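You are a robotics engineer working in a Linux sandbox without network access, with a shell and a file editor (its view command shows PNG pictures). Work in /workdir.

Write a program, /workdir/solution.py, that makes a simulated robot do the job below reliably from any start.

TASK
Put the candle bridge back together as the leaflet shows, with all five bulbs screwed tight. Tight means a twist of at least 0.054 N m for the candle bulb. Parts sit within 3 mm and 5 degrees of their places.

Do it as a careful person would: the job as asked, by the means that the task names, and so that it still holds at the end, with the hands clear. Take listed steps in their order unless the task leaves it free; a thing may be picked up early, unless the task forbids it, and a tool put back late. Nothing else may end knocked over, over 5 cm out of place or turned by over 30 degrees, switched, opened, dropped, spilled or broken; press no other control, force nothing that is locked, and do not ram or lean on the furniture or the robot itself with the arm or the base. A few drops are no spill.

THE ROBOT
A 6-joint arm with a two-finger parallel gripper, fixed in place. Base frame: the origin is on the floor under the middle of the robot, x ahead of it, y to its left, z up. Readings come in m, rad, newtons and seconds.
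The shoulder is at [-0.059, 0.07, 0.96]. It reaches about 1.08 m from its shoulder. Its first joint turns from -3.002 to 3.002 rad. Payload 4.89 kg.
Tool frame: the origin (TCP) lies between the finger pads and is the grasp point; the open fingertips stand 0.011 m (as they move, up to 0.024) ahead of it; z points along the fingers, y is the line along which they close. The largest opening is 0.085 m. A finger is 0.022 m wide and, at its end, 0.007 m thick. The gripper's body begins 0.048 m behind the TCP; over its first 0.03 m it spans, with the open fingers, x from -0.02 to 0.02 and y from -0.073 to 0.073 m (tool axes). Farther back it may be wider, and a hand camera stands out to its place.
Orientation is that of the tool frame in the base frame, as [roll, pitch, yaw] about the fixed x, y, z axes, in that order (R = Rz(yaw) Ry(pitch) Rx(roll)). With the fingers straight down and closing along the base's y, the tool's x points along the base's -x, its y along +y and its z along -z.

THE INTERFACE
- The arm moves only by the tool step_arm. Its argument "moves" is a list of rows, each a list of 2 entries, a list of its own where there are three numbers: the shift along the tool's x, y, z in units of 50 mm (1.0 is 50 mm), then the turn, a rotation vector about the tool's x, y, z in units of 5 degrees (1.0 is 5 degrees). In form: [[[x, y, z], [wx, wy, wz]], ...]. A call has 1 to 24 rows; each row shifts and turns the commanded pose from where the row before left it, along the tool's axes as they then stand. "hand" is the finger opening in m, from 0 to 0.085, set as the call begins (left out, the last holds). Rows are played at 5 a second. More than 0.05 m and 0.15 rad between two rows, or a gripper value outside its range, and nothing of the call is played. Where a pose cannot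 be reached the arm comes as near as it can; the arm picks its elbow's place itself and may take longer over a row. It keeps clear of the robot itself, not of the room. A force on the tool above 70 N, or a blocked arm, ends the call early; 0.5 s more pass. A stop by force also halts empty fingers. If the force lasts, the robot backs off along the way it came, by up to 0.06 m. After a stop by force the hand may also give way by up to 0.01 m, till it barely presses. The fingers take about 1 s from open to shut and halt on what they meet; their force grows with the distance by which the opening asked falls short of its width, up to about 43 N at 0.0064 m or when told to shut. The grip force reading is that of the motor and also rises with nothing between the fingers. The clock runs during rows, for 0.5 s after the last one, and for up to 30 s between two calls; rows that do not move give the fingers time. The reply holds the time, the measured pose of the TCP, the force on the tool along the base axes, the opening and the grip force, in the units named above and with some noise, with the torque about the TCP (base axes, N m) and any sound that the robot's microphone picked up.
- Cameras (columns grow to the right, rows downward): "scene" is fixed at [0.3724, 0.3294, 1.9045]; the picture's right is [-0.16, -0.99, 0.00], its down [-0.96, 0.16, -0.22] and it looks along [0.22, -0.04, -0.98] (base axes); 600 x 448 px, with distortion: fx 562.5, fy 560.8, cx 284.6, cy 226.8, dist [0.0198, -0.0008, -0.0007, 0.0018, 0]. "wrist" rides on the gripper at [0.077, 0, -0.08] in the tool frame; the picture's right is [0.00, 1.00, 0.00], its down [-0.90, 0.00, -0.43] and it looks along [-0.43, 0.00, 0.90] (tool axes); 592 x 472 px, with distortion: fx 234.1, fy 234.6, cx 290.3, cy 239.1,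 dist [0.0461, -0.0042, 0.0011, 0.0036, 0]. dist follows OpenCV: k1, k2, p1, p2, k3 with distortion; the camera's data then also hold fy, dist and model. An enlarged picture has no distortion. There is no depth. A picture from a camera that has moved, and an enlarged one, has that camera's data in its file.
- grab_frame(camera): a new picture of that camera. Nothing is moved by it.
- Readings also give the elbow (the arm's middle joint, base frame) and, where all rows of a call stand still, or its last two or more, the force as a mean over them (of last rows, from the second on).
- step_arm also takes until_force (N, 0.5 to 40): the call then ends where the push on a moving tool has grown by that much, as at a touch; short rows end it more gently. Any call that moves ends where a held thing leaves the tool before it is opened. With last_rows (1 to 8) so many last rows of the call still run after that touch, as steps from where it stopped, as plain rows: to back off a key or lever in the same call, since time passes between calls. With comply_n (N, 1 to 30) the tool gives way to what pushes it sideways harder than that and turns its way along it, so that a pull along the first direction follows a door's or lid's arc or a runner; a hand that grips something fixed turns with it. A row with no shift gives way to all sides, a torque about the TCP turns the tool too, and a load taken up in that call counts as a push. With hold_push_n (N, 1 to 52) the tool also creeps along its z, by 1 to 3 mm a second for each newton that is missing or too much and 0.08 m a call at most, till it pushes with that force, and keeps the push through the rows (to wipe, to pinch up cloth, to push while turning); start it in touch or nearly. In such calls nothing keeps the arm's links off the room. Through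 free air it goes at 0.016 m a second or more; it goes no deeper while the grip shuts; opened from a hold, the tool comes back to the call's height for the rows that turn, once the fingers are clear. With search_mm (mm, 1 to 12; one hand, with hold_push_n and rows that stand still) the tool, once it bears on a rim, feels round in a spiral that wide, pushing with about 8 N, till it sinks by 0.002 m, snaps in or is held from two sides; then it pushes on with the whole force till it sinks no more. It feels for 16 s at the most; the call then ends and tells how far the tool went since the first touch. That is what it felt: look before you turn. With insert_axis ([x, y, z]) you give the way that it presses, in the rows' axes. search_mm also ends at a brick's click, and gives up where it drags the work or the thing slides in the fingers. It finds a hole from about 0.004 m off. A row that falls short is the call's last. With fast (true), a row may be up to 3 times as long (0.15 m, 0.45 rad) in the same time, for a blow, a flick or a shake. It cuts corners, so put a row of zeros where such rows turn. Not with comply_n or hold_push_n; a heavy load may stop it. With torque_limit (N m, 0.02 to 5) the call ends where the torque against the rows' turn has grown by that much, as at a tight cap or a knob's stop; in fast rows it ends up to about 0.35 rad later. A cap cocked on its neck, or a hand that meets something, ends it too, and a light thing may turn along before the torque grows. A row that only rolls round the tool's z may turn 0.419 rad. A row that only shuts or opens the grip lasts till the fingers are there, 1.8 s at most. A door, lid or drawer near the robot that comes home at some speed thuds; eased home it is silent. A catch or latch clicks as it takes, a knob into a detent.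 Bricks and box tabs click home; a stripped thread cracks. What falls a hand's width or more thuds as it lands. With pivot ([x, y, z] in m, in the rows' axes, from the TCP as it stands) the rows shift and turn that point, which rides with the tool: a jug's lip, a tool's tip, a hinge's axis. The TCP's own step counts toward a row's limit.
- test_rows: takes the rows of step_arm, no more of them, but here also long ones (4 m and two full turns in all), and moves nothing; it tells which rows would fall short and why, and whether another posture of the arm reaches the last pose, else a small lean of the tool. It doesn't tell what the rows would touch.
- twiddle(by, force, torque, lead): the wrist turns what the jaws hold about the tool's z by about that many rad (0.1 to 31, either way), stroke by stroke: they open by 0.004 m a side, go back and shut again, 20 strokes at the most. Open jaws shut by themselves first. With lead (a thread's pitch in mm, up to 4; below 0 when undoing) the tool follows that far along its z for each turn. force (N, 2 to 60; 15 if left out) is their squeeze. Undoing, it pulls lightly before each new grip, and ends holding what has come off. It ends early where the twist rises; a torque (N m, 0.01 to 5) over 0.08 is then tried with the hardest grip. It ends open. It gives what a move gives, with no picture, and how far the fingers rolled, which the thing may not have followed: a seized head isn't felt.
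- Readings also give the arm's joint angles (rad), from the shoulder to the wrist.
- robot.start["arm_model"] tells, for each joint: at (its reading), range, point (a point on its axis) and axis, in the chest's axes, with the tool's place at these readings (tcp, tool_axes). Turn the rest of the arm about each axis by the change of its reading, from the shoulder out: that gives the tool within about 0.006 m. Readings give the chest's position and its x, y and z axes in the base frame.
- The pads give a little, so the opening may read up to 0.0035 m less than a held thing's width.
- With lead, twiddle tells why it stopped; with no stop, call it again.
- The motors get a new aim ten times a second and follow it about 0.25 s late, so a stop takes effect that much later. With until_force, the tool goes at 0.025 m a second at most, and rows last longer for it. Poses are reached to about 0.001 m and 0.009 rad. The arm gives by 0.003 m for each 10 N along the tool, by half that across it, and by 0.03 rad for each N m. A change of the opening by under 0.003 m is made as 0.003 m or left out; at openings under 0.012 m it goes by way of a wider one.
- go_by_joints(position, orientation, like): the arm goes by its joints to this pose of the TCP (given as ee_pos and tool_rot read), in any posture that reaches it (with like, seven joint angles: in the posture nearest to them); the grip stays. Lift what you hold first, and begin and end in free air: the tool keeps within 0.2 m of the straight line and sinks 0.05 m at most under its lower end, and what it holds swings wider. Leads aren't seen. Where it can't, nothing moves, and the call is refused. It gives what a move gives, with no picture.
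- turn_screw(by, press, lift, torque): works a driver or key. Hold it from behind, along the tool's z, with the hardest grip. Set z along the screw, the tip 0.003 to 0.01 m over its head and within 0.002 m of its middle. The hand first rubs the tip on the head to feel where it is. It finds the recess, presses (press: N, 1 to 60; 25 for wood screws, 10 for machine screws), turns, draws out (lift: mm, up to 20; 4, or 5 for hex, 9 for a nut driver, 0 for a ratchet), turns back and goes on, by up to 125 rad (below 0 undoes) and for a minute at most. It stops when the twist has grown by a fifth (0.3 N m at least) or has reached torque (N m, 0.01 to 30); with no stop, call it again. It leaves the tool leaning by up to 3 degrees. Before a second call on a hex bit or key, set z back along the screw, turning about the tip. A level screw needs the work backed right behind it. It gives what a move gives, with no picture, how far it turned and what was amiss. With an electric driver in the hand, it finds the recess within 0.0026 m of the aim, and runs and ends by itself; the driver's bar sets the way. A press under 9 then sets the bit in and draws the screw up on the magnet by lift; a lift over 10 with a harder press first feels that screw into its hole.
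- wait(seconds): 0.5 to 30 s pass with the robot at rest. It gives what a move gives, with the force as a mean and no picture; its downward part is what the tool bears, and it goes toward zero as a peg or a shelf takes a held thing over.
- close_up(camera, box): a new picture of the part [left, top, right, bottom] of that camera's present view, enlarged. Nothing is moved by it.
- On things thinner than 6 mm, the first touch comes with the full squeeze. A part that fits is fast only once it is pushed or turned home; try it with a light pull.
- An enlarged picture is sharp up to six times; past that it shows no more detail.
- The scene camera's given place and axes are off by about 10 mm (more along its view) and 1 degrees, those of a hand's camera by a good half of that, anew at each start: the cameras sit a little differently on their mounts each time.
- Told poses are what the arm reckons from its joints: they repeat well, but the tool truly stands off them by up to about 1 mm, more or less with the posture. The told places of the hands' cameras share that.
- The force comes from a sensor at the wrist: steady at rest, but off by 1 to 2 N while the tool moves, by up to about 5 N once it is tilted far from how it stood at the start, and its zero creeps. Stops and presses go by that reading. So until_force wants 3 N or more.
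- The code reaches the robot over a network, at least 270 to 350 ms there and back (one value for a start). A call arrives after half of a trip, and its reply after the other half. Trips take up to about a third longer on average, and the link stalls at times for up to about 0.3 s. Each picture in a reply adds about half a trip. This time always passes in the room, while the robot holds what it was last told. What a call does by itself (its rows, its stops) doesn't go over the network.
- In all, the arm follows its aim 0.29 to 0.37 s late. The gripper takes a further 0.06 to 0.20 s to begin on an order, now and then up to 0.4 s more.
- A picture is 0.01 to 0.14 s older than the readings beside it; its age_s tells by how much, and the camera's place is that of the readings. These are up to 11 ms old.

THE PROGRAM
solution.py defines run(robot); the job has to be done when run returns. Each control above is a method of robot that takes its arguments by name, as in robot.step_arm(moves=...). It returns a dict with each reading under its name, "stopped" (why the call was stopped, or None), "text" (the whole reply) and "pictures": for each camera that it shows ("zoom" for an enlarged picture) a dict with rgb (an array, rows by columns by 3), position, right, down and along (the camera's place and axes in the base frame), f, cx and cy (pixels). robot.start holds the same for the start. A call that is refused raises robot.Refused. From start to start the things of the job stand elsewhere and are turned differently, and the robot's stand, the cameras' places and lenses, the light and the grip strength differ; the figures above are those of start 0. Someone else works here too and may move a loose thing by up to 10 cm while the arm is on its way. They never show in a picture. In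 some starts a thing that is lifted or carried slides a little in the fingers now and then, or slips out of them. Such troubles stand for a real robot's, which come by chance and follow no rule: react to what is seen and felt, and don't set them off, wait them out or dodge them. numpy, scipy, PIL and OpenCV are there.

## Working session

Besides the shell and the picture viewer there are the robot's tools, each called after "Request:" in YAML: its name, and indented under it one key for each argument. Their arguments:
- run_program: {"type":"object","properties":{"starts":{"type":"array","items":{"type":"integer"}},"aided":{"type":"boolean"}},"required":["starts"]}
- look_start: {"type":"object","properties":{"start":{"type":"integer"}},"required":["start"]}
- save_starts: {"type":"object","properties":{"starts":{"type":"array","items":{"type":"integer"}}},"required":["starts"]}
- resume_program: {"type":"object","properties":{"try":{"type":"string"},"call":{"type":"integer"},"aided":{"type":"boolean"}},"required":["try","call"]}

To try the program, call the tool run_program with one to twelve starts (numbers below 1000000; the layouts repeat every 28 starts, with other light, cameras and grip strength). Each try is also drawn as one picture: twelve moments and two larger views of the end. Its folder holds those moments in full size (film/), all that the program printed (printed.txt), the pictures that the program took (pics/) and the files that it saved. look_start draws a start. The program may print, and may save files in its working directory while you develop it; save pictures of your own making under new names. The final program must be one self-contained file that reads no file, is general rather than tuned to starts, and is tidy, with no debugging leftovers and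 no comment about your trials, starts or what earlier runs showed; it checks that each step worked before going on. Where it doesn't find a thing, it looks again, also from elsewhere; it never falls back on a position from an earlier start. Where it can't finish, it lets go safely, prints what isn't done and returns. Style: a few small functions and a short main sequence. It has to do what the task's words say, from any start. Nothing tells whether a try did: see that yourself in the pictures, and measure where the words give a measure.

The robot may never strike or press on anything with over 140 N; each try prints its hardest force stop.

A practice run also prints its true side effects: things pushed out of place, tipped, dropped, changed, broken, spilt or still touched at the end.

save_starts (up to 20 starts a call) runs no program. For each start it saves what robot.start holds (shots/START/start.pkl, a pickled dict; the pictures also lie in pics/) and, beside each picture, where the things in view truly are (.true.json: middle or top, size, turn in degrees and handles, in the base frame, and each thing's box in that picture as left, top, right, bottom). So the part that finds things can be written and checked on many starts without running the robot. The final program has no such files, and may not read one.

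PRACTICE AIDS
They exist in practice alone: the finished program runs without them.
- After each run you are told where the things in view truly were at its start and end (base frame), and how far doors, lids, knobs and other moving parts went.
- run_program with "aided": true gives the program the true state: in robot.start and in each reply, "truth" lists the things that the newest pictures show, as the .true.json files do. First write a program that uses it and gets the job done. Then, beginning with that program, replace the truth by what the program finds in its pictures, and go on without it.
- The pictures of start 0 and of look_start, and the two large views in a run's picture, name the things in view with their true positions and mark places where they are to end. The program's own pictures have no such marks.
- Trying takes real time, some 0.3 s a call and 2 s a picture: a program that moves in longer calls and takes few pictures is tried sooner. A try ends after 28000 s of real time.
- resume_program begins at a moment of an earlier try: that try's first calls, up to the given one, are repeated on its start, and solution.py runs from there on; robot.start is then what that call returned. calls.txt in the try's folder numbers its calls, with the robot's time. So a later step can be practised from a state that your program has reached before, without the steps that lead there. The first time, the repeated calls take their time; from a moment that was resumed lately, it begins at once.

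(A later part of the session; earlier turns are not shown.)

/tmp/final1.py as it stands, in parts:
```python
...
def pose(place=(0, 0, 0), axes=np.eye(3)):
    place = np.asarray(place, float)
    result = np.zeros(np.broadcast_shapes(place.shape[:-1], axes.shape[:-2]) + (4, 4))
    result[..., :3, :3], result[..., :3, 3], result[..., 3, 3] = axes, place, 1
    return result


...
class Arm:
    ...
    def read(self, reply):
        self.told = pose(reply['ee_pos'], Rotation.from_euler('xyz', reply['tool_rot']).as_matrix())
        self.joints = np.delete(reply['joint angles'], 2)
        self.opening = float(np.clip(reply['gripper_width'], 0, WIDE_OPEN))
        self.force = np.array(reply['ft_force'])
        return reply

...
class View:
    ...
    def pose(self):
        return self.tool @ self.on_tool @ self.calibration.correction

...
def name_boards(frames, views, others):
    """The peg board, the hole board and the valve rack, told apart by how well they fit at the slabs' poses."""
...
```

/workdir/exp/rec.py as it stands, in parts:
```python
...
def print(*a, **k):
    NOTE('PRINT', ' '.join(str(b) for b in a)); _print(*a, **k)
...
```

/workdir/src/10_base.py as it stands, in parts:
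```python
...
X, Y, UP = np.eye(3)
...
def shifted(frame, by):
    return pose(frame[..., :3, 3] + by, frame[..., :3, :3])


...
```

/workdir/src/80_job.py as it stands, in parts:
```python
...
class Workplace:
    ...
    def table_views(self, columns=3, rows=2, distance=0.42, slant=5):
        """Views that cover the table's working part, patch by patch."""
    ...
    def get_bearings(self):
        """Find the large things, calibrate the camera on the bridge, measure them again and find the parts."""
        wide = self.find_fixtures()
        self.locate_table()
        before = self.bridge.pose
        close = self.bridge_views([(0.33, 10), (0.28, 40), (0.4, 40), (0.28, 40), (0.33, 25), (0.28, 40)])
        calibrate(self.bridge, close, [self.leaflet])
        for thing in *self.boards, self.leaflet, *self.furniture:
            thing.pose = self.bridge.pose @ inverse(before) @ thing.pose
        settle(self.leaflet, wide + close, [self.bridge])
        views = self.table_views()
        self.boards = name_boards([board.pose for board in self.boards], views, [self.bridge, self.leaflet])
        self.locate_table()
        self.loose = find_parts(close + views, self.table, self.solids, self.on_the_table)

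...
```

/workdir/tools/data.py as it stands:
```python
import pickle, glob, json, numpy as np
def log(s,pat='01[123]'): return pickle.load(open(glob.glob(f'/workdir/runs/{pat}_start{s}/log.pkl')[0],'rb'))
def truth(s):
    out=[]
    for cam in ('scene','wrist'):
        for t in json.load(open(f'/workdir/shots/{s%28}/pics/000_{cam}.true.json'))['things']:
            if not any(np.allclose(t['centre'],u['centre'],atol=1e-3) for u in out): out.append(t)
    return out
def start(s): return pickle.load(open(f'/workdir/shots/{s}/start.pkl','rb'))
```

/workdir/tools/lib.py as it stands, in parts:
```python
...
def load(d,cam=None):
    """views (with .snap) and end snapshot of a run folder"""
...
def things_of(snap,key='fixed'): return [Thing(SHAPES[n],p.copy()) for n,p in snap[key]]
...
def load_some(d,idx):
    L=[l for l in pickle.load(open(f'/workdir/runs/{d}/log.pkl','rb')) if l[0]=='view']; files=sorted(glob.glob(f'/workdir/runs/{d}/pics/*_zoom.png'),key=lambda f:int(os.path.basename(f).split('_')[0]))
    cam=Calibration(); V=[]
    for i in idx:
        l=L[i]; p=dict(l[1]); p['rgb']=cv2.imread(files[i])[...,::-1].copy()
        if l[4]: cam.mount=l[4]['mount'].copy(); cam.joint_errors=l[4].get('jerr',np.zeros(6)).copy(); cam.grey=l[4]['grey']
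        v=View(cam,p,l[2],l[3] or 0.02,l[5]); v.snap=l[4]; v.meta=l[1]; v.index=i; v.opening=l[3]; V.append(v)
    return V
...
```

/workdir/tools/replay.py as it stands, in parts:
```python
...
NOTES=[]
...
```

```bash
cd /workdir && sed -n 155,180p src/20_shapes.py; cat src/50_fit.py; cat > /tmp/b1.py <<'P'
exec(open('/workdir/tools/replay.py').read())
for d in '059_start1017','053_start1017':
    L=[l for l in pickle.load(open(f'/workdir/runs/{d}/log.pkl','rb')) if l[0]=='view']
    for i in 3,9,15,40:
        print(d,i,[(n.split()[0],np.round(p[:3,3]*1e3).astype(int).tolist(),round(np.degrees(np.arctan2(p[1,0],p[0,0])),1)) for n,p in L[i][4]['fixed'][:5]])
P
python3 /tmp/b1.py
```

```text
               [Box((-175, -58, 3), (175, 58, 20), 'wood'), *BRIDGE_BLOCKS,
                *[Box((x - 9.5, 9, z - 11), (x + 9.5, 51, z), 'red')
                  for x, z in ((-105, 51.8), (-35, 78.8), (35, 78.8), (105, 51.8))],
                *[rod(6.5, POST_LENGTH, (x, y, z - POST_LENGTH)) for x, y, z in POSTS]],
               holes=[hole(4.1, at) for at in BRIDGE_HOLES] + [hole(4.9, at) for at in POSTS],
               skin=[*BRIDGE_BLOCKS, Box((-175, -58, 0), (175, 0, 20), 'wood')], step=10 * MM)
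PEG_BOARD = Shape('peg board', [Box((-75, -140, 0), (75, 140, 12), 'wood'),
                                *[rod(6.25, 13, (-42, y, 12), colour='wood') for y in range(-110, 111, 55)]],
                  step=10 * MM)
HOLE_BOARD = Shape('hole board', [Box((-75, -140, 0), (75, 140, 22), 'wood')],
                   holes=[hole(5.25, (-40, y, 22)) for y in range(-110, 111, 55)]
                   + [hole(4.5, (35, y, 22)) for y in (-90, 0, 90)], step=10 * MM)
VALVE_RACK = Shape('valve rack', [Box((-90, -150, 0), (90, 150, 24), 'wood'), Box((6, -122, 24), (34, -102, 44)),
                                  *[rod(19, top - 24, (x, y, 24), seen=False) for x in (-62, 0, 62)
                                    for y, top in ((-34, 82), (38, 95), (113, 113))]], step=10 * MM)
LEAFLET = Shape('leaflet', [Box((-210, 0, -3), (210, 301, 0))], step=15 * MM,
                skin=[*[Box((x - 38, y, -1), (x + 38, y + 22, 0), 'print')
                        for x in (-150, -50, 50, 150) for y in (48, 173)],
                      *[Box((-200, y, -1), (200, y + 20, 0), 'paper') for y in (115, 235)]])
LEAFLET_SLOPE = 60.4 * DEG
TABLE = Shape('table', [Box((0, 0, -30), (2400, 700, 0))], step=15 * MM)
SURROUNDINGS = Shape('wall and radio', [Box((-500, -1000, -700), (0, 1500, 1500)),
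                                        Box((1175, 130, 0), (1800, 420, 140)), Box((1140, 430, 0), (1800, 660, 280))])
TABLE_FROM_RACK = pose((-1.052, -0.198, 0))



# ---------------------------------------------------------------- fitting shapes to pictures

# A spread is a matrix whose rows are the likely errors of a pose: a shift and a turn, in the base frame.

def on_table(shift, yaw, height=0.0):
    return np.diag([shift, shift, height, 0, 0, yaw])


def free_pose(shift, lean):
    return np.diag([shift, shift, shift, lean, lean, lean])


def in_axes(frame):
    """Takes a spread from the axes of a frame to those of the base."""
    return np.kron(np.eye(2), frame[:3, :3].T)


class ColourSearch:
    """Scores poses of a shape by how well its skin covers the pixels of its colours that nothing else explains."""

    def __init__(self, shape, views):
        self.shape = shape
        self.maps = {view: {name: view.colour(name).copy() for name, _, _ in shape.skin} for view in views}

    def rule_out(self, things, margin=2 * MM, but=None):
        for view, maps in self.maps.items():
            covered = view.silhouette(things, margin, but) > 0
            for image in maps.values():
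                image[covered] = np.minimum(image[covered], 0)

    def tally(self, frames):
        """For each pose: the area (m2) seen in the right colour less that in a wrong one, and all that is seen."""
        matched, seen = np.zeros((2, len(frames)))
        middles = carry(frames, self.shape.middle[None])[:, 0]
        for view, maps in self.maps.items():
            radius = length(self.shape.high - self.shape.middle) * view.focal / view.distance
            near = np.flatnonzero(view.holds(middles, -radius))
            towards_eye = unit(carry(inverse(frames[near]), view.eye[None])[:, 0] - self.shape.middle)
            for name, points, normals in self.shape.skin if len(near) else ():
                pixels, depth = view.project(carry(frames[near], points))
                areas = np.maximum(towards_eye @ normals.T, 0) * (sample(view.depth, pixels) > depth - 2 * MM)
                if name == 'white':  # shows only where the light from above falls on it
                    areas *= ramp(frames[near, 2, :3] @ unit(normals).T, -0.05, 0.25)
                matched[near] += dot(areas, sample(maps[name], pixels))
                seen[near] += areas.sum(-1)
        return matched, seen

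    def match(self, frames):
        return self.tally(frames)[0]

    def share(self, thing):
        """The match of one thing as a share of its area in view, from -1 to 1."""
        matched, seen = self.tally(thing.pose[None])
        return matched[0] / max(seen[0], 1e-9)

    def seeds(self, frames):
        """The poses, each shifted sideways so that its skin lies behind some pixel of the shape's main colour."""
        rays = [view.rays(3.0 * np.argwhere(maps[self.shape.colour][::3, ::3] > 0.3)[:, ::-1])
                for view, maps in self.maps.items()]
        eyes = np.repeat([view.eye for view in self.maps], [len(some) for some in rays], 0)
        if not len(eyes):
            return frames[:0]
        chosen = RANDOM.integers(len(eyes), size=len(frames))
        eyes, rays = eyes[chosen], np.vstack(rays)[chosen]
        skin = np.vstack([points for name, points, _ in self.shape.skin if name == self.shape.colour])
        anchors = carry(frames, skin[RANDOM.integers(len(skin), size=(len(frames), 1))])[:, 0]
        spots = eyes + rays * ((anchors - eyes)[:, 2] / np.minimum(rays[:, 2], -0.05))[:, None]
        return shifted(frames, (spots - anchors) * [1, 1, 0])

    def best(self, seeds, spread, starts=4):
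        """The best pose that is reached from the most promising seeds."""
        promising = seeds[np.argsort(-self.match(seeds))[:starts]]
        found = np.array([self.improve(seed, spread, tries=100) for seed in promising])
        return found[self.match(found).argmax()]

    def improve(self, frame, spread, rounds=8, tries=200):
        about = carry(frame, self.shape.middle)
        return nudged(frame, climb(lambda c: self.match(nudged(frame, c, about)), spread, rounds, tries), about)


def climb(score, spread, rounds=8, tries=200):
    """Cross-entropy search for the change of pose that scores best."""
    best, mix = np.zeros(6), spread
    for _ in range(rounds):
        changes = best + RANDOM.standard_normal((tries, len(mix))) @ mix
        changes[0] = best
        elite = changes[np.argsort(-score(changes))[:tries // 10]]
        mix = np.vstack([0.9 * (elite - best) / np.sqrt(len(elite)), 0.3 * mix])
        mix = np.linalg.qr(mix, mode='r')
        best = elite[:len(elite) // 2].mean(0)
    return best


class Edges:
    """The visible outline of a thing in one view, with the picture's edge strength across it."""
    SAMPLES = 41

    def __init__(self, thing, view, others, reach):
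        points, tangents = thing.shape.outline(carry(inverse(thing.pose), view.eye))
        points, tangents = carry(thing.pose, points), tangents @ thing.pose[:3, :3].T
        pixels, depth = view.project(points)
        keep = sample(view.free, pixels) > 0.99
        keep[keep] = in_sight(points[keep], view.eye, [thing, *others])
        self.points, pixels, depth = points[keep], pixels[keep], depth[keep]
        self.view, self.count = view, keep.sum()
        if not self.count:
            return
        along = unit(view.project(self.points + 1e-4 * tangents[keep])[0] - pixels)
        across = along[:, ::-1] * [1, -1]
        self.pixel = depth / view.focal
        self.normals = np.column_stack([across, -dot(across, pixels - view.centre) / view.focal]) @ view.pose[:3, :3].T
        self.step = np.maximum(2 * reach / self.SAMPLES, 0.5 * self.pixel)
        offsets = (np.arange(self.SAMPLES + 2) - self.SAMPLES // 2 - 1) * (self.step / self.pixel)[:, None]
        lines = pixels[:, None] + offsets[..., None] * across[:, None]
        tones = sum(sample(view.smooth, lines + k * along[:, None]) for k in (-2, 0, 2)) / 3 / view.calibration.grey
        level = cv2.GaussianBlur(tones, (13, 1), 3, borderType=cv2.BORDER_REPLICATE)[:, 1:-1] + 0.05
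        light = tones ** 2.2
        self.strength = np.tanh(length((light[:, 2:] - light[:, :-2]) / level ** 1.7) / 0.9)
        self.strength *= np.all((lines[:, 1:-1] > 1) & (lines[:, 1:-1] < np.array(view.free.shape[::-1]) - 2), -1)

    def slopes(self, about):
        """How the outline moves across itself as the thing shifts and turns about a point."""
        return np.hstack([self.normals, np.cross(self.points - about, self.normals)])

    def score(self, moves):
        at = np.clip(np.int32(moves / self.step + self.SAMPLES / 2), 0, self.SAMPLES - 1)
        return self.strength[np.arange(self.count), at].sum(-1)

    def nearest(self, tolerance):
        """Offset and strength of the picture's edge that best answers each point of the outline."""
        left, middle, right = self.strength[:, :-2], self.strength[:, 1:-1], self.strength[:, 2:]
        peak = (middle > left) & (middle >= right) & (middle > 0.15)
        steps = np.arange(middle.shape[1]) - middle.shape[1] // 2
        offsets = (steps + 0.5 * (right - left) / np.maximum(2 * middle - left - right, 1e-6)) * self.step[:, None]
        tolerance = np.maximum(tolerance, self.pixel)[:, None]
        worth = peak * middle / (1 + (offsets / tolerance) ** 2) ** 2
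        best = np.arange(self.count), worth.argmax(1)
        return np.where(peak[best], offsets[best], 0), worth[best]


def edges_of(thing, views, others, reach):
    found = [Edges(thing, view, [other for other in others if other is not thing], reach) for view in views]
    return [edges for edges in found if edges.count > 5]


def align(thing, views, others, spread):
    """Search the neighbourhood of a thing's pose for where its outline lies on edges."""
    outlines = edges_of(thing, views, others, 2.5 * length(spread[:, :3]).max())
    about = thing.middle
    slopes = [edges.slopes(about) for edges in outlines]
    if outlines:
        change = climb(lambda c: sum(e.score(c @ s.T) for e, s in zip(outlines, slopes)), spread, tries=300)
        thing.pose = nudged(thing.pose, change, about)


def refine(thing, views, others, spread, tolerances, mount_spread=np.zeros((6, 6))):
    """Least-squares fit of a thing (and, if wanted, the camera's mount) to the nearest edges, within tolerances in mm.

    Returns the share of the outline that is matched.
    """
    total = np.zeros(12)
    for tolerance in np.array(tolerances) * MM:
        outlines = edges_of(thing, views, others, 3 * tolerance)
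        if not outlines:
            return 0.0
        rows = np.vstack([np.hstack([edges.slopes(thing.middle) @ spread.T,
                                     -edges.slopes(edges.view.eye) @ (mount_spread @ in_axes(edges.view.pose)).T])
                          for edges in outlines])
        offsets, worth = np.hstack([edges.nearest(tolerance) for edges in outlines])
        weighted = rows.T * worth / (np.concatenate([edges.pixel for edges in outlines]) ** 2 + (0.3 * MM) ** 2)
        change = np.linalg.solve(weighted @ rows + np.eye(12), weighted @ offsets - total)
        total += change
        thing.pose = nudged(thing.pose, change[:6] @ spread, thing.middle)
        outlines[0].view.calibration.mount += change[6:] @ mount_spread
    return np.mean(ramp(worth, 0.05, 0.25))
059_start1017 3 [('candle', [601, 270, 743], np.float64(-89.9)), ('peg', [551, 560, 749], np.float64(-89.8)), ('hole', [552, -22, 752], np.float64(-90.0)), ('valve', [548, -238, 751], np.float64(-90.1)), ('leaflet', [798, 261, 747], np.float64(-78.6))]
059_start1017 9 [('candle', [605, 280, 739], np.float64(-90.2)), ('peg', [556, 570, 745], np.float64(-90.2)), ('hole', [553, -11, 749], np.float64(-90.4)), ('valve', [548, -228, 748], np.float64(-90.5)), ('leaflet', [796, 269, 744], np.float64(-79.4))]
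059_start1017 15 [('candle', [605, 280, 739], np.float64(-90.2)), ('peg', [554, -11, 749], np.float64(-90.2)), ('hole', [555, 570, 741], np.float64(-90.2)), ('valve', [549, -225, 742], np.float64(-90.1)), ('leaflet', [796, 269, 744], np.float64(-79.4))]
059_start1017 40 [('candle', [605, 280, 739], np.float64(-90.2)), ('peg', [554, -11, 749], np.float64(-90.2)), ('hole', [554, 570, 741], np.float64(-90.1)), ('valve', [549, -225, 742], np.float64(-90.1)), ('leaflet', [796, 269, 744], np.float64(-79.4))]
053_start1017 3 [('candle', [601, 270, 743], np.float64(-89.9)), ('peg', [551, 560, 749], np.float64(-89.8)), ('hole', [552, -22, 752], np.float64(-90.0)), ('valve', [548, -238, 751], np.float64(-90.1)), ('leaflet', [798, 261, 747], np.float64(-78.6))]
053_start1017 9 [('candle', [605, 280, 739], np.float64(-90.2)), ('peg', [557, 571, 745], np.float64(-90.2)), ('hole', [554, -11, 749], np.float64(-90.4)), ('valve', [549, -228, 748], np.float64(-90.5)), ('leaflet', [797, 269, 744], np.float64(-79.3))]
053_start1017 15 [('candle', [605, 280, 739], np.float64(-90.2)), ('peg', [556, 570, 740], np.float64(-90.2)), ('hole', [555, -11, 741], np.float64(-90.2)), ('valve', [550, -225, 742], np.float64(-90.1)), ('leaflet', [797, 269, 744], np.float64(-79.3))]
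053_start1017 40 [('candle', [605, 280, 739], np.float64(-90.2)), ('peg', [555, 570, 740], np.float64(-90.1)), ('hole', [555, -11, 741], np.float64(-90.2)), ('valve', [550, -225, 742], np.float64(-90.1)), ('leaflet', [797, 269, 744], np.float64(-79.3))]
```

```bash
cd /workdir && nproc && python3 - <<'P'
import glob,itertools,pickle,numpy as np,os
out=[]
for f in sorted(glob.glob('runs/*/notes.txt')):
    d=f.split('/')[1]
    if d[:3]<'036' or not os.path.exists(f'runs/{d}/log.pkl'): continue
    ms=[]
    for l in open(f):
        if ' boards (' in l:
            a=np.array(l.split('(')[1].split(')')[0].split(),float).reshape(3,3)
            s=sorted(((sum(a[k,o[k]] for k in range(3)),o) for o in itertools.permutations(range(3))),reverse=True)
            ms.append((round(s[0][0]-s[1][0],2),s[0][1]))
    L=[l for l in pickle.load(open(f'runs/{d}/log.pkl','rb'))]
    snaps=[l[4] for l in L if l[0]=='view' and l[4]]
    if not snaps: continue
    e=snaps[min(13,len(snaps)-1)]['fixed']
    T=np.linalg.inv(e[5][1])
    print(d,int(d[9:])%28,[m[0] for m in ms],ms[-1][1],'dz',[int(round((p[2,3]-e[0][1][2,3])*1e3)) for n,p in e[1:4]],'x',[int((T@p)[0,3]*1e3) for n,p in e[:4]])
P
```

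```text
2
036_start58 2 [np.float64(0.54), np.float64(0.53)] (0, 1, 2) dz [-1, -1, 2] x [549, 259, 837, 1051]
036_start73 17 [np.float64(0.66), np.float64(0.69)] (0, 1, 2) dz [0, 0, 0] x [547, 261, 837, 1052]
036_start76 20 [np.float64(0.32), np.float64(0.68)] (0, 1, 2) dz [0, 0, 0] x [547, 271, 837, 1051]
036_start77 21 [np.float64(0.59), np.float64(0.66)] (0, 1, 2) dz [0, -1, 1] x [547, 256, 837, 1052]
037_start58 2 [np.float64(0.48)] (0, 1, 2) dz [1, -1, -2] x [546, 256, 836, 1052]
041_start108 24 [np.float64(0.68), np.float64(0.82)] (0, 1, 2) dz [0, 0, 0] x [536, 263, 842, 1052]
041_start58 2 [np.float64(0.53), np.float64(0.67)] (0, 1, 2) dz [-1, 0, 1] x [547, 257, 837, 1052]
041_start89 5 [np.float64(0.67), np.float64(0.72)] (0, 1, 2) dz [0, 0, 0] x [567, 256, 837, 1052]
041_start97 13 [np.float64(0.65), np.float64(0.81)] (0, 1, 2) dz [0, 0, 1] x [531, 257, 820, 1052]
042_start102 18 [np.float64(0.65), np.float64(0.6)] (0, 1, 2) dz [0, 0, 0] x [550, 257, 837, 1052]
042_start107 23 [np.float64(0.66), np.float64(0.76)] (0, 1, 2) dz [0, 0, 0] x [549, 257, 837, 1052]
042_start110 26 [np.float64(0.58), np.float64(0.77)] (0, 1, 2) dz [0, -1, -1] x [546, 256, 836, 1052]
042_start111 27 [np.float64(0.64), np.float64(0.68)] (0, 1, 2) dz [-1, 0, 0] x [547, 256, 822, 1052]
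042_start47 19 [np.float64(0.47), np.float64(0.82)] (0, 1, 2) dz [-1, 0, 0] x [541, 257, 842, 1052]
042_start88 4 [np.float64(0.33), np.float64(0.5), np.float64(0.49)] (0, 1, 2) dz [0, -1, 0] x [567, 275, 859, 1052]
042_start96 12 [np.float64(0.63), np.float64(0.83)] (0, 1, 2) dz [-1, 0, 3] x [543, 257, 837, 1052]
042_start98 14 [np.float64(0.62), np.float64(0.77)] (0, 1, 2) dz [0, 0, 0] x [548, 231, 837, 1051]
049_start206 10 [np.float64(0.56), np.float64(0.7)] (0, 1, 2) dz [0, 0, -1] x [647, 257, 836, 1051]
049_start218 22 [np.float64(0.49), np.float64(0.83)] (0, 1, 2) dz [0, 0, 1] x [531, 245, 823, 1052]
049_start223 27 [np.float64(0.57), np.float64(0.75)] (0, 1, 2) dz [-1, 0, 0] x [546, 256, 822, 1052]
049_start224 0 [np.float64(0.56), np.float64(0.74)] (0, 1, 2) dz [-1, 0, 1] x [539, 257, 827, 1052]
049_start227 3 [np.float64(0.65), np.float64(0.82)] (0, 1, 2) dz [-1, -1, 0] x [568, 254, 837, 1051]
049_start260 8 [np.float64(0.59), np.float64(0.72)] (0, 1, 2) dz [0, -1, 0] x [561, 256, 844, 1052]
049_start267 15 [np.float64(0.63), np.float64(0.76)] (0, 1, 2) dz [-1, -1, 0] x [546, 256, 837, 1052]
049_start277 25 [np.float64(0.59), np.float64(0.55)] (0, 1, 2) dz [0, -1, 0] x [546, 256, 836, 1052]
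049_start289 9 [np.float64(0.63), np.float64(0.72)] (0, 1, 2) dz [0, 0, 0] x [547, 257, 837, 1052]
049_start292 12 [np.float64(0.58), np.float64(0.73)] (0, 1, 2) dz [-1, 0, 0] x [542, 257, 837, 1052]
049_start298 18 [np.float64(0.6), np.float64(0.94)] (0, 1, 2) dz [-2, 0, 1] x [550, 256, 837, 1052]
049_start47 19 [np.float64(0.46), np.float64(0.75)] (0, 1, 2) dz [0, 0, 0] x [542, 257, 842, 1051]
050_start225 1 [np.float64(0.61), np.float64(0.71)] (0, 1, 2) dz [-1, -1, 0] x [529, 256, 837, 1052]
050_start226 2 [np.float64(0.68), np.float64(0.7)] (0, 1, 2) dz [-1, 0, 1] x [548, 259, 837, 1052]
050_start228 4 [np.float64(0.67), np.float64(0.75)] (0, 1, 2) dz [0, 0, -1] x [566, 274, 859, 1052]
050_start229 5 [np.float64(0.7), np.float64(0.76)] (0, 1, 2) dz [0, 0, 0] x [567, 257, 837, 1052]
050_start230 6 [np.float64(0.58), np.float64(0.7)] (0, 1, 2) dz [1, -1, 0] x [628, 257, 831, 1052]
050_start231 7 [np.float64(0.63), np.float64(0.84)] (0, 1, 2) dz [0, -1, -1] x [553, 256, 836, 1052]
050_start235 11 [np.float64(0.47), np.float64(0.65)] (0, 1, 2) dz [0, 0, -1] x [532, 256, 836, 1052]
050_start237 13 [np.float64(0.67), np.float64(0.83)] (0, 1, 2) dz [-1, 0, 0] x [531, 256, 820, 1052]
050_start238 14 [np.float64(0.57), np.float64(0.49)] (0, 1, 2) dz [0, 0, 1] x [548, 232, 837, 1051]
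050_start240 16 [np.float64(0.64), np.float64(0.61)] (0, 1, 2) dz [0, -1, 0] x [551, 244, 839, 1052]
050_start244 20 [np.float64(0.73), np.float64(0.67)] (0, 1, 2) dz [-1, 0, 0] x [546, 271, 837, 1051]
050_start247 23 [np.float64(0.62), np.float64(0.69)] (0, 1, 2) dz [0, -1, 0] x [549, 257, 836, 1052]
053_start1017 9 [np.float64(0.41), np.float64(0.45)] (0, 1, 2) dz [0, 2, 2] x [547, 256, 837, 1052]
059_start1017 9 [np.float64(0.41), np.float64(0.03)] (1, 0, 2) dz [10, 2, 2] x [547, 837, 257, 1051]
059_start301 21 [np.float64(0.6), np.float64(0.66)] (0, 1, 2) dz [0, -1, 0] x [546, 255, 837, 1052]
059_start302 22 [np.float64(0.65), np.float64(0.81)] (0, 1, 2) dz [0, -1, 0] x [531, 244, 823, 1052]
059_start303 23 [np.float64(1.28), np.float64(0.7)] (0, 1, 2) dz [0, -1, 0] x [550, 257, 837, 1052]
```

```bash
cd /workdir && grep -n "def load_some" -A14 tools/lib.py; cat > /tmp/b2.py <<'P'
import os; os.environ['OMP_NUM_THREADS']='1'; os.environ['OPENBLAS_NUM_THREADS']='1'
exec(open('/workdir/tools/replay.py').read())
cv2.setNumThreads(1)
def margin():
    a=[n for n in NOTES if n[0]=='boards'][-1][1]
    right=a[0,0]+a[1,1]+a[2,2]
    return right-max(sum(a[k,o[k]] for k in range(3)) for o in list(itertools.permutations(range(3)))[1:]), a.diagonal().min()
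def case(d):
    L=[l for l in pickle.load(open(f'/workdir/runs/{d}/log.pkl','rb')) if l[0]=='view']
    first=next(i for i,l in enumerate(L) if l[4])
    V=load_some(d,list(range(first+6,first+12))); s=L[first+6][4]; cam=V[0].calibration
    cam.mount=s['mount'].copy(); cam.joint_errors=s['jerr'].copy(); cam.grey=s['grey']
    return V,things_of(s)
if __name__=='__main__':
  for d in sys.argv[2:]:
    V,T=case(d); out=[]
    for variant in 'AB':
        ms=[]
        for seed in range(int(sys.argv[1])):
            frames=[t.pose.copy() for t in T[1:4]]
            if variant=='B':
                for f in frames: f[2,3]=T[0].pose[2,3]
            try: name_boards(frames,V,[T[0],T[4]])
            except Trouble: pass
            ms.append(margin())
        ms=np.array(ms); out.append(f'{variant} margin {ms[:,0].round(2)} low {ms[:,1].min():.2f}')
    print(d,'dz',[int(round((t.pose[2,3]-T[0].pose[2,3])*1e3)) for t in T[1:4]],*out,flush=True)
P
time python3 /tmp/b2.py 8 059_start1017 053_start1017
```

```text
84:def load_some(d,idx):
85-    L=[l for l in pickle.load(open(f'/workdir/runs/{d}/log.pkl','rb')) if l[0]=='view']; files=sorted(glob.glob(f'/workdir/runs/{d}/pics/*_zoom.png'),key=lambda f:int(os.path.basename(f).split('_')[0]))
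86-    cam=Calibration(); V=[]
87-    for i in idx:
88-        l=L[i]; p=dict(l[1]); p['rgb']=cv2.imread(files[i])[...,::-1].copy()
89-        if l[4]: cam.mount=l[4]['mount'].copy(); cam.joint_errors=l[4].get('jerr',np.zeros(6)).copy(); cam.grey=l[4]['grey']
90-        v=View(cam,p,l[2],l[3] or 0.02,l[5]); v.snap=l[4]; v.meta=l[1]; v.index=i; v.opening=l[3]; V.append(v)
91-    return V
92-def noted(d,i):
93-    out=[]
94-    for n in notes_of(d):
95-        if n[2]==i and n[1] in('held','bridge','sits','pre'): out.append(Thing(SHAPES[n[3][0][0]],n[3][0][1]))
96-        if n[2] in(i,i+1) and n[1]=='inspect': out+=[Thing(SHAPES[a],b) for a,b in n[3][1]]
97-    return out
98-def show(d,idx,cols=3,size=440,f='/tmp/a.png',marks=True):
059_start1017 dz [6, 9, 8] A margin [ 0.09 -0.04 -0.03 -0.02 -0.02 -0.03 -0.02 -0.05] low 1.30 B margin [0.81 0.81 0.8  0.81 0.82 0.82 0.8  0.79] low 1.56
053_start1017 dz [6, 9, 8] A margin [0.38 0.5  0.42 0.57 0.38 0.35 0.58 0.55] low 1.52 B margin [0.83 0.84 0.84 0.85 0.82 0.86 0.83 0.87] low 1.53
real	0m37.234s
user	0m36.815s
sys	0m0.179s
```

```bash
cd /workdir && D=$(ls -d runs/04[129]_* runs/050_* runs/059_start30* | xargs -n1 basename); A=$(echo "$D" | awk 'NR%2'); B=$(echo "$D" | awk 'NR%2==0'); (python3 /tmp/b2.py 1 $A > /tmp/b2a.txt 2>&1 &) ; python3 /tmp/b2.py 1 $B > /tmp/b2b.txt 2>&1; sleep 8; cat /tmp/b2a.txt /tmp/b2b.txt; for s in 301 302 303; do grep -E " (push|felt) " runs/059_start$s/notes.txt | cut -d' ' -f2- | sed 's/stopped in row 1: it sank and bears again, or is held from two sides/SANK/' | tr '\n' ';'; echo; echo; done
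```

```text
041_start108 dz [-1, -1, -1] A margin [0.81] low 1.62 B margin [0.81] low 1.62
041_start89 dz [-1, 3, 3] A margin [0.73] low 1.60 B margin [0.88] low 1.60
042_start102 dz [0, 2, 2] A margin [0.61] low 1.57 B margin [0.8] low 1.57
042_start110 dz [0, -1, 0] A margin [0.77] low 1.61 B margin [0.63] low 1.61
042_start47 dz [1, -1, -1] A margin [0.84] low 1.69 B margin [0.77] low 1.69
042_start96 dz [-1, 0, 0] A margin [0.83] low 1.55 B margin [0.83] low 1.54
049_start206 dz [0, 0, -1] A margin [0.62] low 1.61 B margin [0.54] low 1.61
049_start223 dz [0, -1, -1] A margin [0.75] low 1.66 B margin [0.74] low 1.65
049_start227 dz [1, 0, 0] A margin [0.79] low 1.54 B margin [0.8] low 1.54
049_start267 dz [0, -1, -1] A margin [0.78] low 1.64 B margin [0.76] low 1.64
049_start289 dz [0, -1, -1] A margin [0.71] low 1.50 B margin [0.71] low 1.50
049_start298 dz [-2, -2, -2] A margin [0.94] low 1.64 B margin [0.88] low 1.63
050_start225 dz [-1, -1, 0] A margin [0.72] low 1.62 B margin [0.74] low 1.62
050_start228 dz [1, -1, -1] A margin [0.74] low 1.63 B margin [0.7] low 1.63
050_start230 dz [2, 0, 1] A margin [0.71] low 1.63 B margin [0.66] low 1.63
050_start235 dz [1, -1, -2] A margin [0.67] low 1.60 B margin [0.66] low 1.61
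050_start238 dz [-1, 6, 1] A margin [0.48] low 1.63 B margin [0.66] low 1.63
050_start244 dz [0, 0, 0] A margin [0.72] low 1.63 B margin [0.71] low 1.63
059_start301 dz [-1, 0, 0] A margin [0.66] low 1.62 B margin [0.67] low 1.62
059_start303 dz [-1, 0, 0] A margin [0.68] low 1.54 B margin [0.68] low 1.54
041_start58 dz [1, -1, -2] A margin [0.66] low 1.59 B margin [0.66] low 1.58
041_start97 dz [0, 0, -1] A margin [0.77] low 1.66 B margin [0.79] low 1.66
042_start107 dz [0, 0, 1] A margin [0.76] low 1.64 B margin [0.77] low 1.64
042_start111 dz [-1, -1, -1] A margin [0.64] low 1.65 B margin [0.62] low 1.65
042_start88 dz [2, 3, 3] A margin [0.59] low 1.60 B margin [0.71] low 1.60
042_start98 dz [-1, 0, 1] A margin [0.8] low 1.65 B margin [0.75] low 1.65
049_start218 dz [1, 0, 0] A margin [0.84] low 1.58 B margin [0.84] low 1.58
049_start224 dz [0, -1, -1] A margin [0.79] low 1.64 B margin [0.81] low 1.64
049_start260 dz [-1, -1, 0] A margin [0.73] low 1.60 B margin [0.72] low 1.60
049_start277 dz [0, 0, 0] A margin [0.56] low 1.59 B margin [0.57] low 1.59
049_start292 dz [0, -1, -1] A margin [0.73] low 1.60 B margin [0.73] low 1.59
049_start47 dz [1, -1, -1] A margin [0.75] low 1.58 B margin [0.75] low 1.58
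050_start226 dz [0, 0, 0] A margin [0.7] low 1.56 B margin [0.64] low 1.56
050_start229 dz [1, -1, -1] A margin [0.77] low 1.66 B margin [0.78] low 1.66
050_start231 dz [0, 0, 0] A margin [0.84] low 1.59 B margin [0.82] low 1.59
050_start237 dz [0, 0, 1] A margin [0.83] low 1.66 B margin [0.82] low 1.66
050_start240 dz [0, 5, 6] A margin [0.63] low 1.60 B margin [0.8] low 1.63
050_start247 dz [0, -1, -1] A margin [0.68] low 1.61 B margin [0.66] low 1.61
059_start302 dz [0, 0, 0] A margin [0.82] low 1.64 B margin [0.83] low 1.64
c50 push (-0.10 0.40 0.00);c68 push (0.10 0.30 -0.00);c86 push (-1.10 -0.90 0.00);c104 push (-0.90 -0.10 0.00);c121 push (0.00 1.00 0.00);c139 push (0.10 -0.50 0.00);c156 push (0.30 -2.80 0.00);c173 push (-0.40 0.00 0.00);c190 push (0.60 0.30 0.00);c207 push (-0.10 -0.20 0.00);c225 felt SANK;c225 push (0.60 0.00 0.00);c253 felt None;c253 push (2.50 6.40 0.00);c254 push (1.00 2.50 0.00);c281 felt None;c281 push (0.80 -0.50 0.00);c322 felt None;c322 push (-1.50 -7.60 0.00);c323 push (-1.30 -4.60 0.00);c324 push (-0.30 -1.20 0.00);c365 felt None;c365 push (0.00 -0.90 0.00);c392 push (-0.20 -0.10 -0.00);c409 push (-0.20 0.30 0.00);c427 push (2.40 1.60 0.00);

c49 push (-0.20 0.00 0.00);c67 push (-0.10 -0.30 0.00);c84 push (-0.10 -0.20 0.00);c102 push (0.20 0.20 0.00);c119 push (-0.70 -0.20 0.00);c137 push (0.80 -0.50 0.00);c154 push (-0.30 0.40 0.00);c171 push (0.20 -0.20 0.00);c188 push (-0.10 -0.90 0.00);c206 push (-0.20 -0.40 0.00);c225 felt None;c225 push (-2.60 5.80 0.00);c226 push (-2.10 2.90 0.00);c227 push (-1.50 -0.50 0.00);c254 felt None;c254 push (3.20 0.00 0.00);c255 push (-1.80 1.00 0.00);c299 felt None;c299 push (-4.20 8.00 0.00);c300 push (-4.20 3.40 0.00);c301 push (-3.40 1.00 0.00);c302 push (-3.00 0.30 0.00);c303 push (-2.40 -1.00 0.00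);c347 felt None;c347 push (0.20 -10.80 0.00);c348 push (3.00 -7.20 0.00);c349 push (-0.70 -3.00 0.00);c350 push (1.00 -1.00 0.00);c391 felt None;c391 push (-1.60 3.10 0.00);c392 push (-1.70 0.30 0.00);c418 push (0.30 0.60 0.00);c435 push (0.00 0.40 0.00);c454 felt SANK;c454 push (0.20 0.70 0.00);

c47 push (-0.40 0.50 0.00);c65 push (-1.80 2.80 0.00);c66 push (0.90 -0.90 0.00);c83 push (0.10 1.10 0.00);c101 push (0.40 0.10 0.00);c120 push (0.60 0.20 0.00);c137 push (0.50 -0.90 0.00);c154 push (-0.40 -0.80 0.00);c172 push (0.40 -0.70 0.00);c191 push (0.30 0.30 0.00);c210 push (-3.90 -1.40 0.00);c211 push (-0.40 0.80 0.00);c240 felt None;c240 push (-3.60 -0.90 0.00);c241 push (1.60 -0.30 0.00);c267 felt None;c267 push (2.00 0.20 0.00);c310 felt None;c310 push (3.60 6.20 0.00);c311 push (2.60 2.80 0.00);c312 push (-1.00 0.80 0.00);c352 felt SANK;c352 push (1.00 1.40 0.00);c393 felt None;c393 push (3.10 4.30 0.00);c394 push (0.70 -1.50 0.00);c421 felt SANK;c421 push (-0.60 0.20 0.00);c442 felt SANK;c442 push (-0.10 0.50 0.00);c461 push (-0.10 0.30 0.00);
```

```bash
cd /workdir && python3 - <<'P'
p='src/80_job.py'; s=open(p).read()
old='''        views = self.table_views()
        self.boards = name_boards([board.pose for board in self.boards], views, [self.bridge, self.leaflet])
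'''
new='''        views = self.table_views()
        slabs = [shifted(board.pose, (self.bridge.pose - board.pose)[2, 3] * UP) for board in self.boards]
        self.boards = name_boards(slabs, views, [self.bridge, self.leaflet])
'''
assert s.count(old)==1; s=s.replace(old,new)
open(p,'w').write(s)
P
grep -n "def shifted" -A6 src/10_base.py; tools/build.sh exp/rec.py
```

```text
84:def shifted(frame, by):
85-    return pose(frame[..., :3, 3] + by, frame[..., :3, :3])
86-
87-
88-def nudged(frame, change, about):
89-    """The frame shifted by change[:3] and turned by change[3:] about a point, all in outer axes."""
90-    rotation = turn(change[..., 3:])
```

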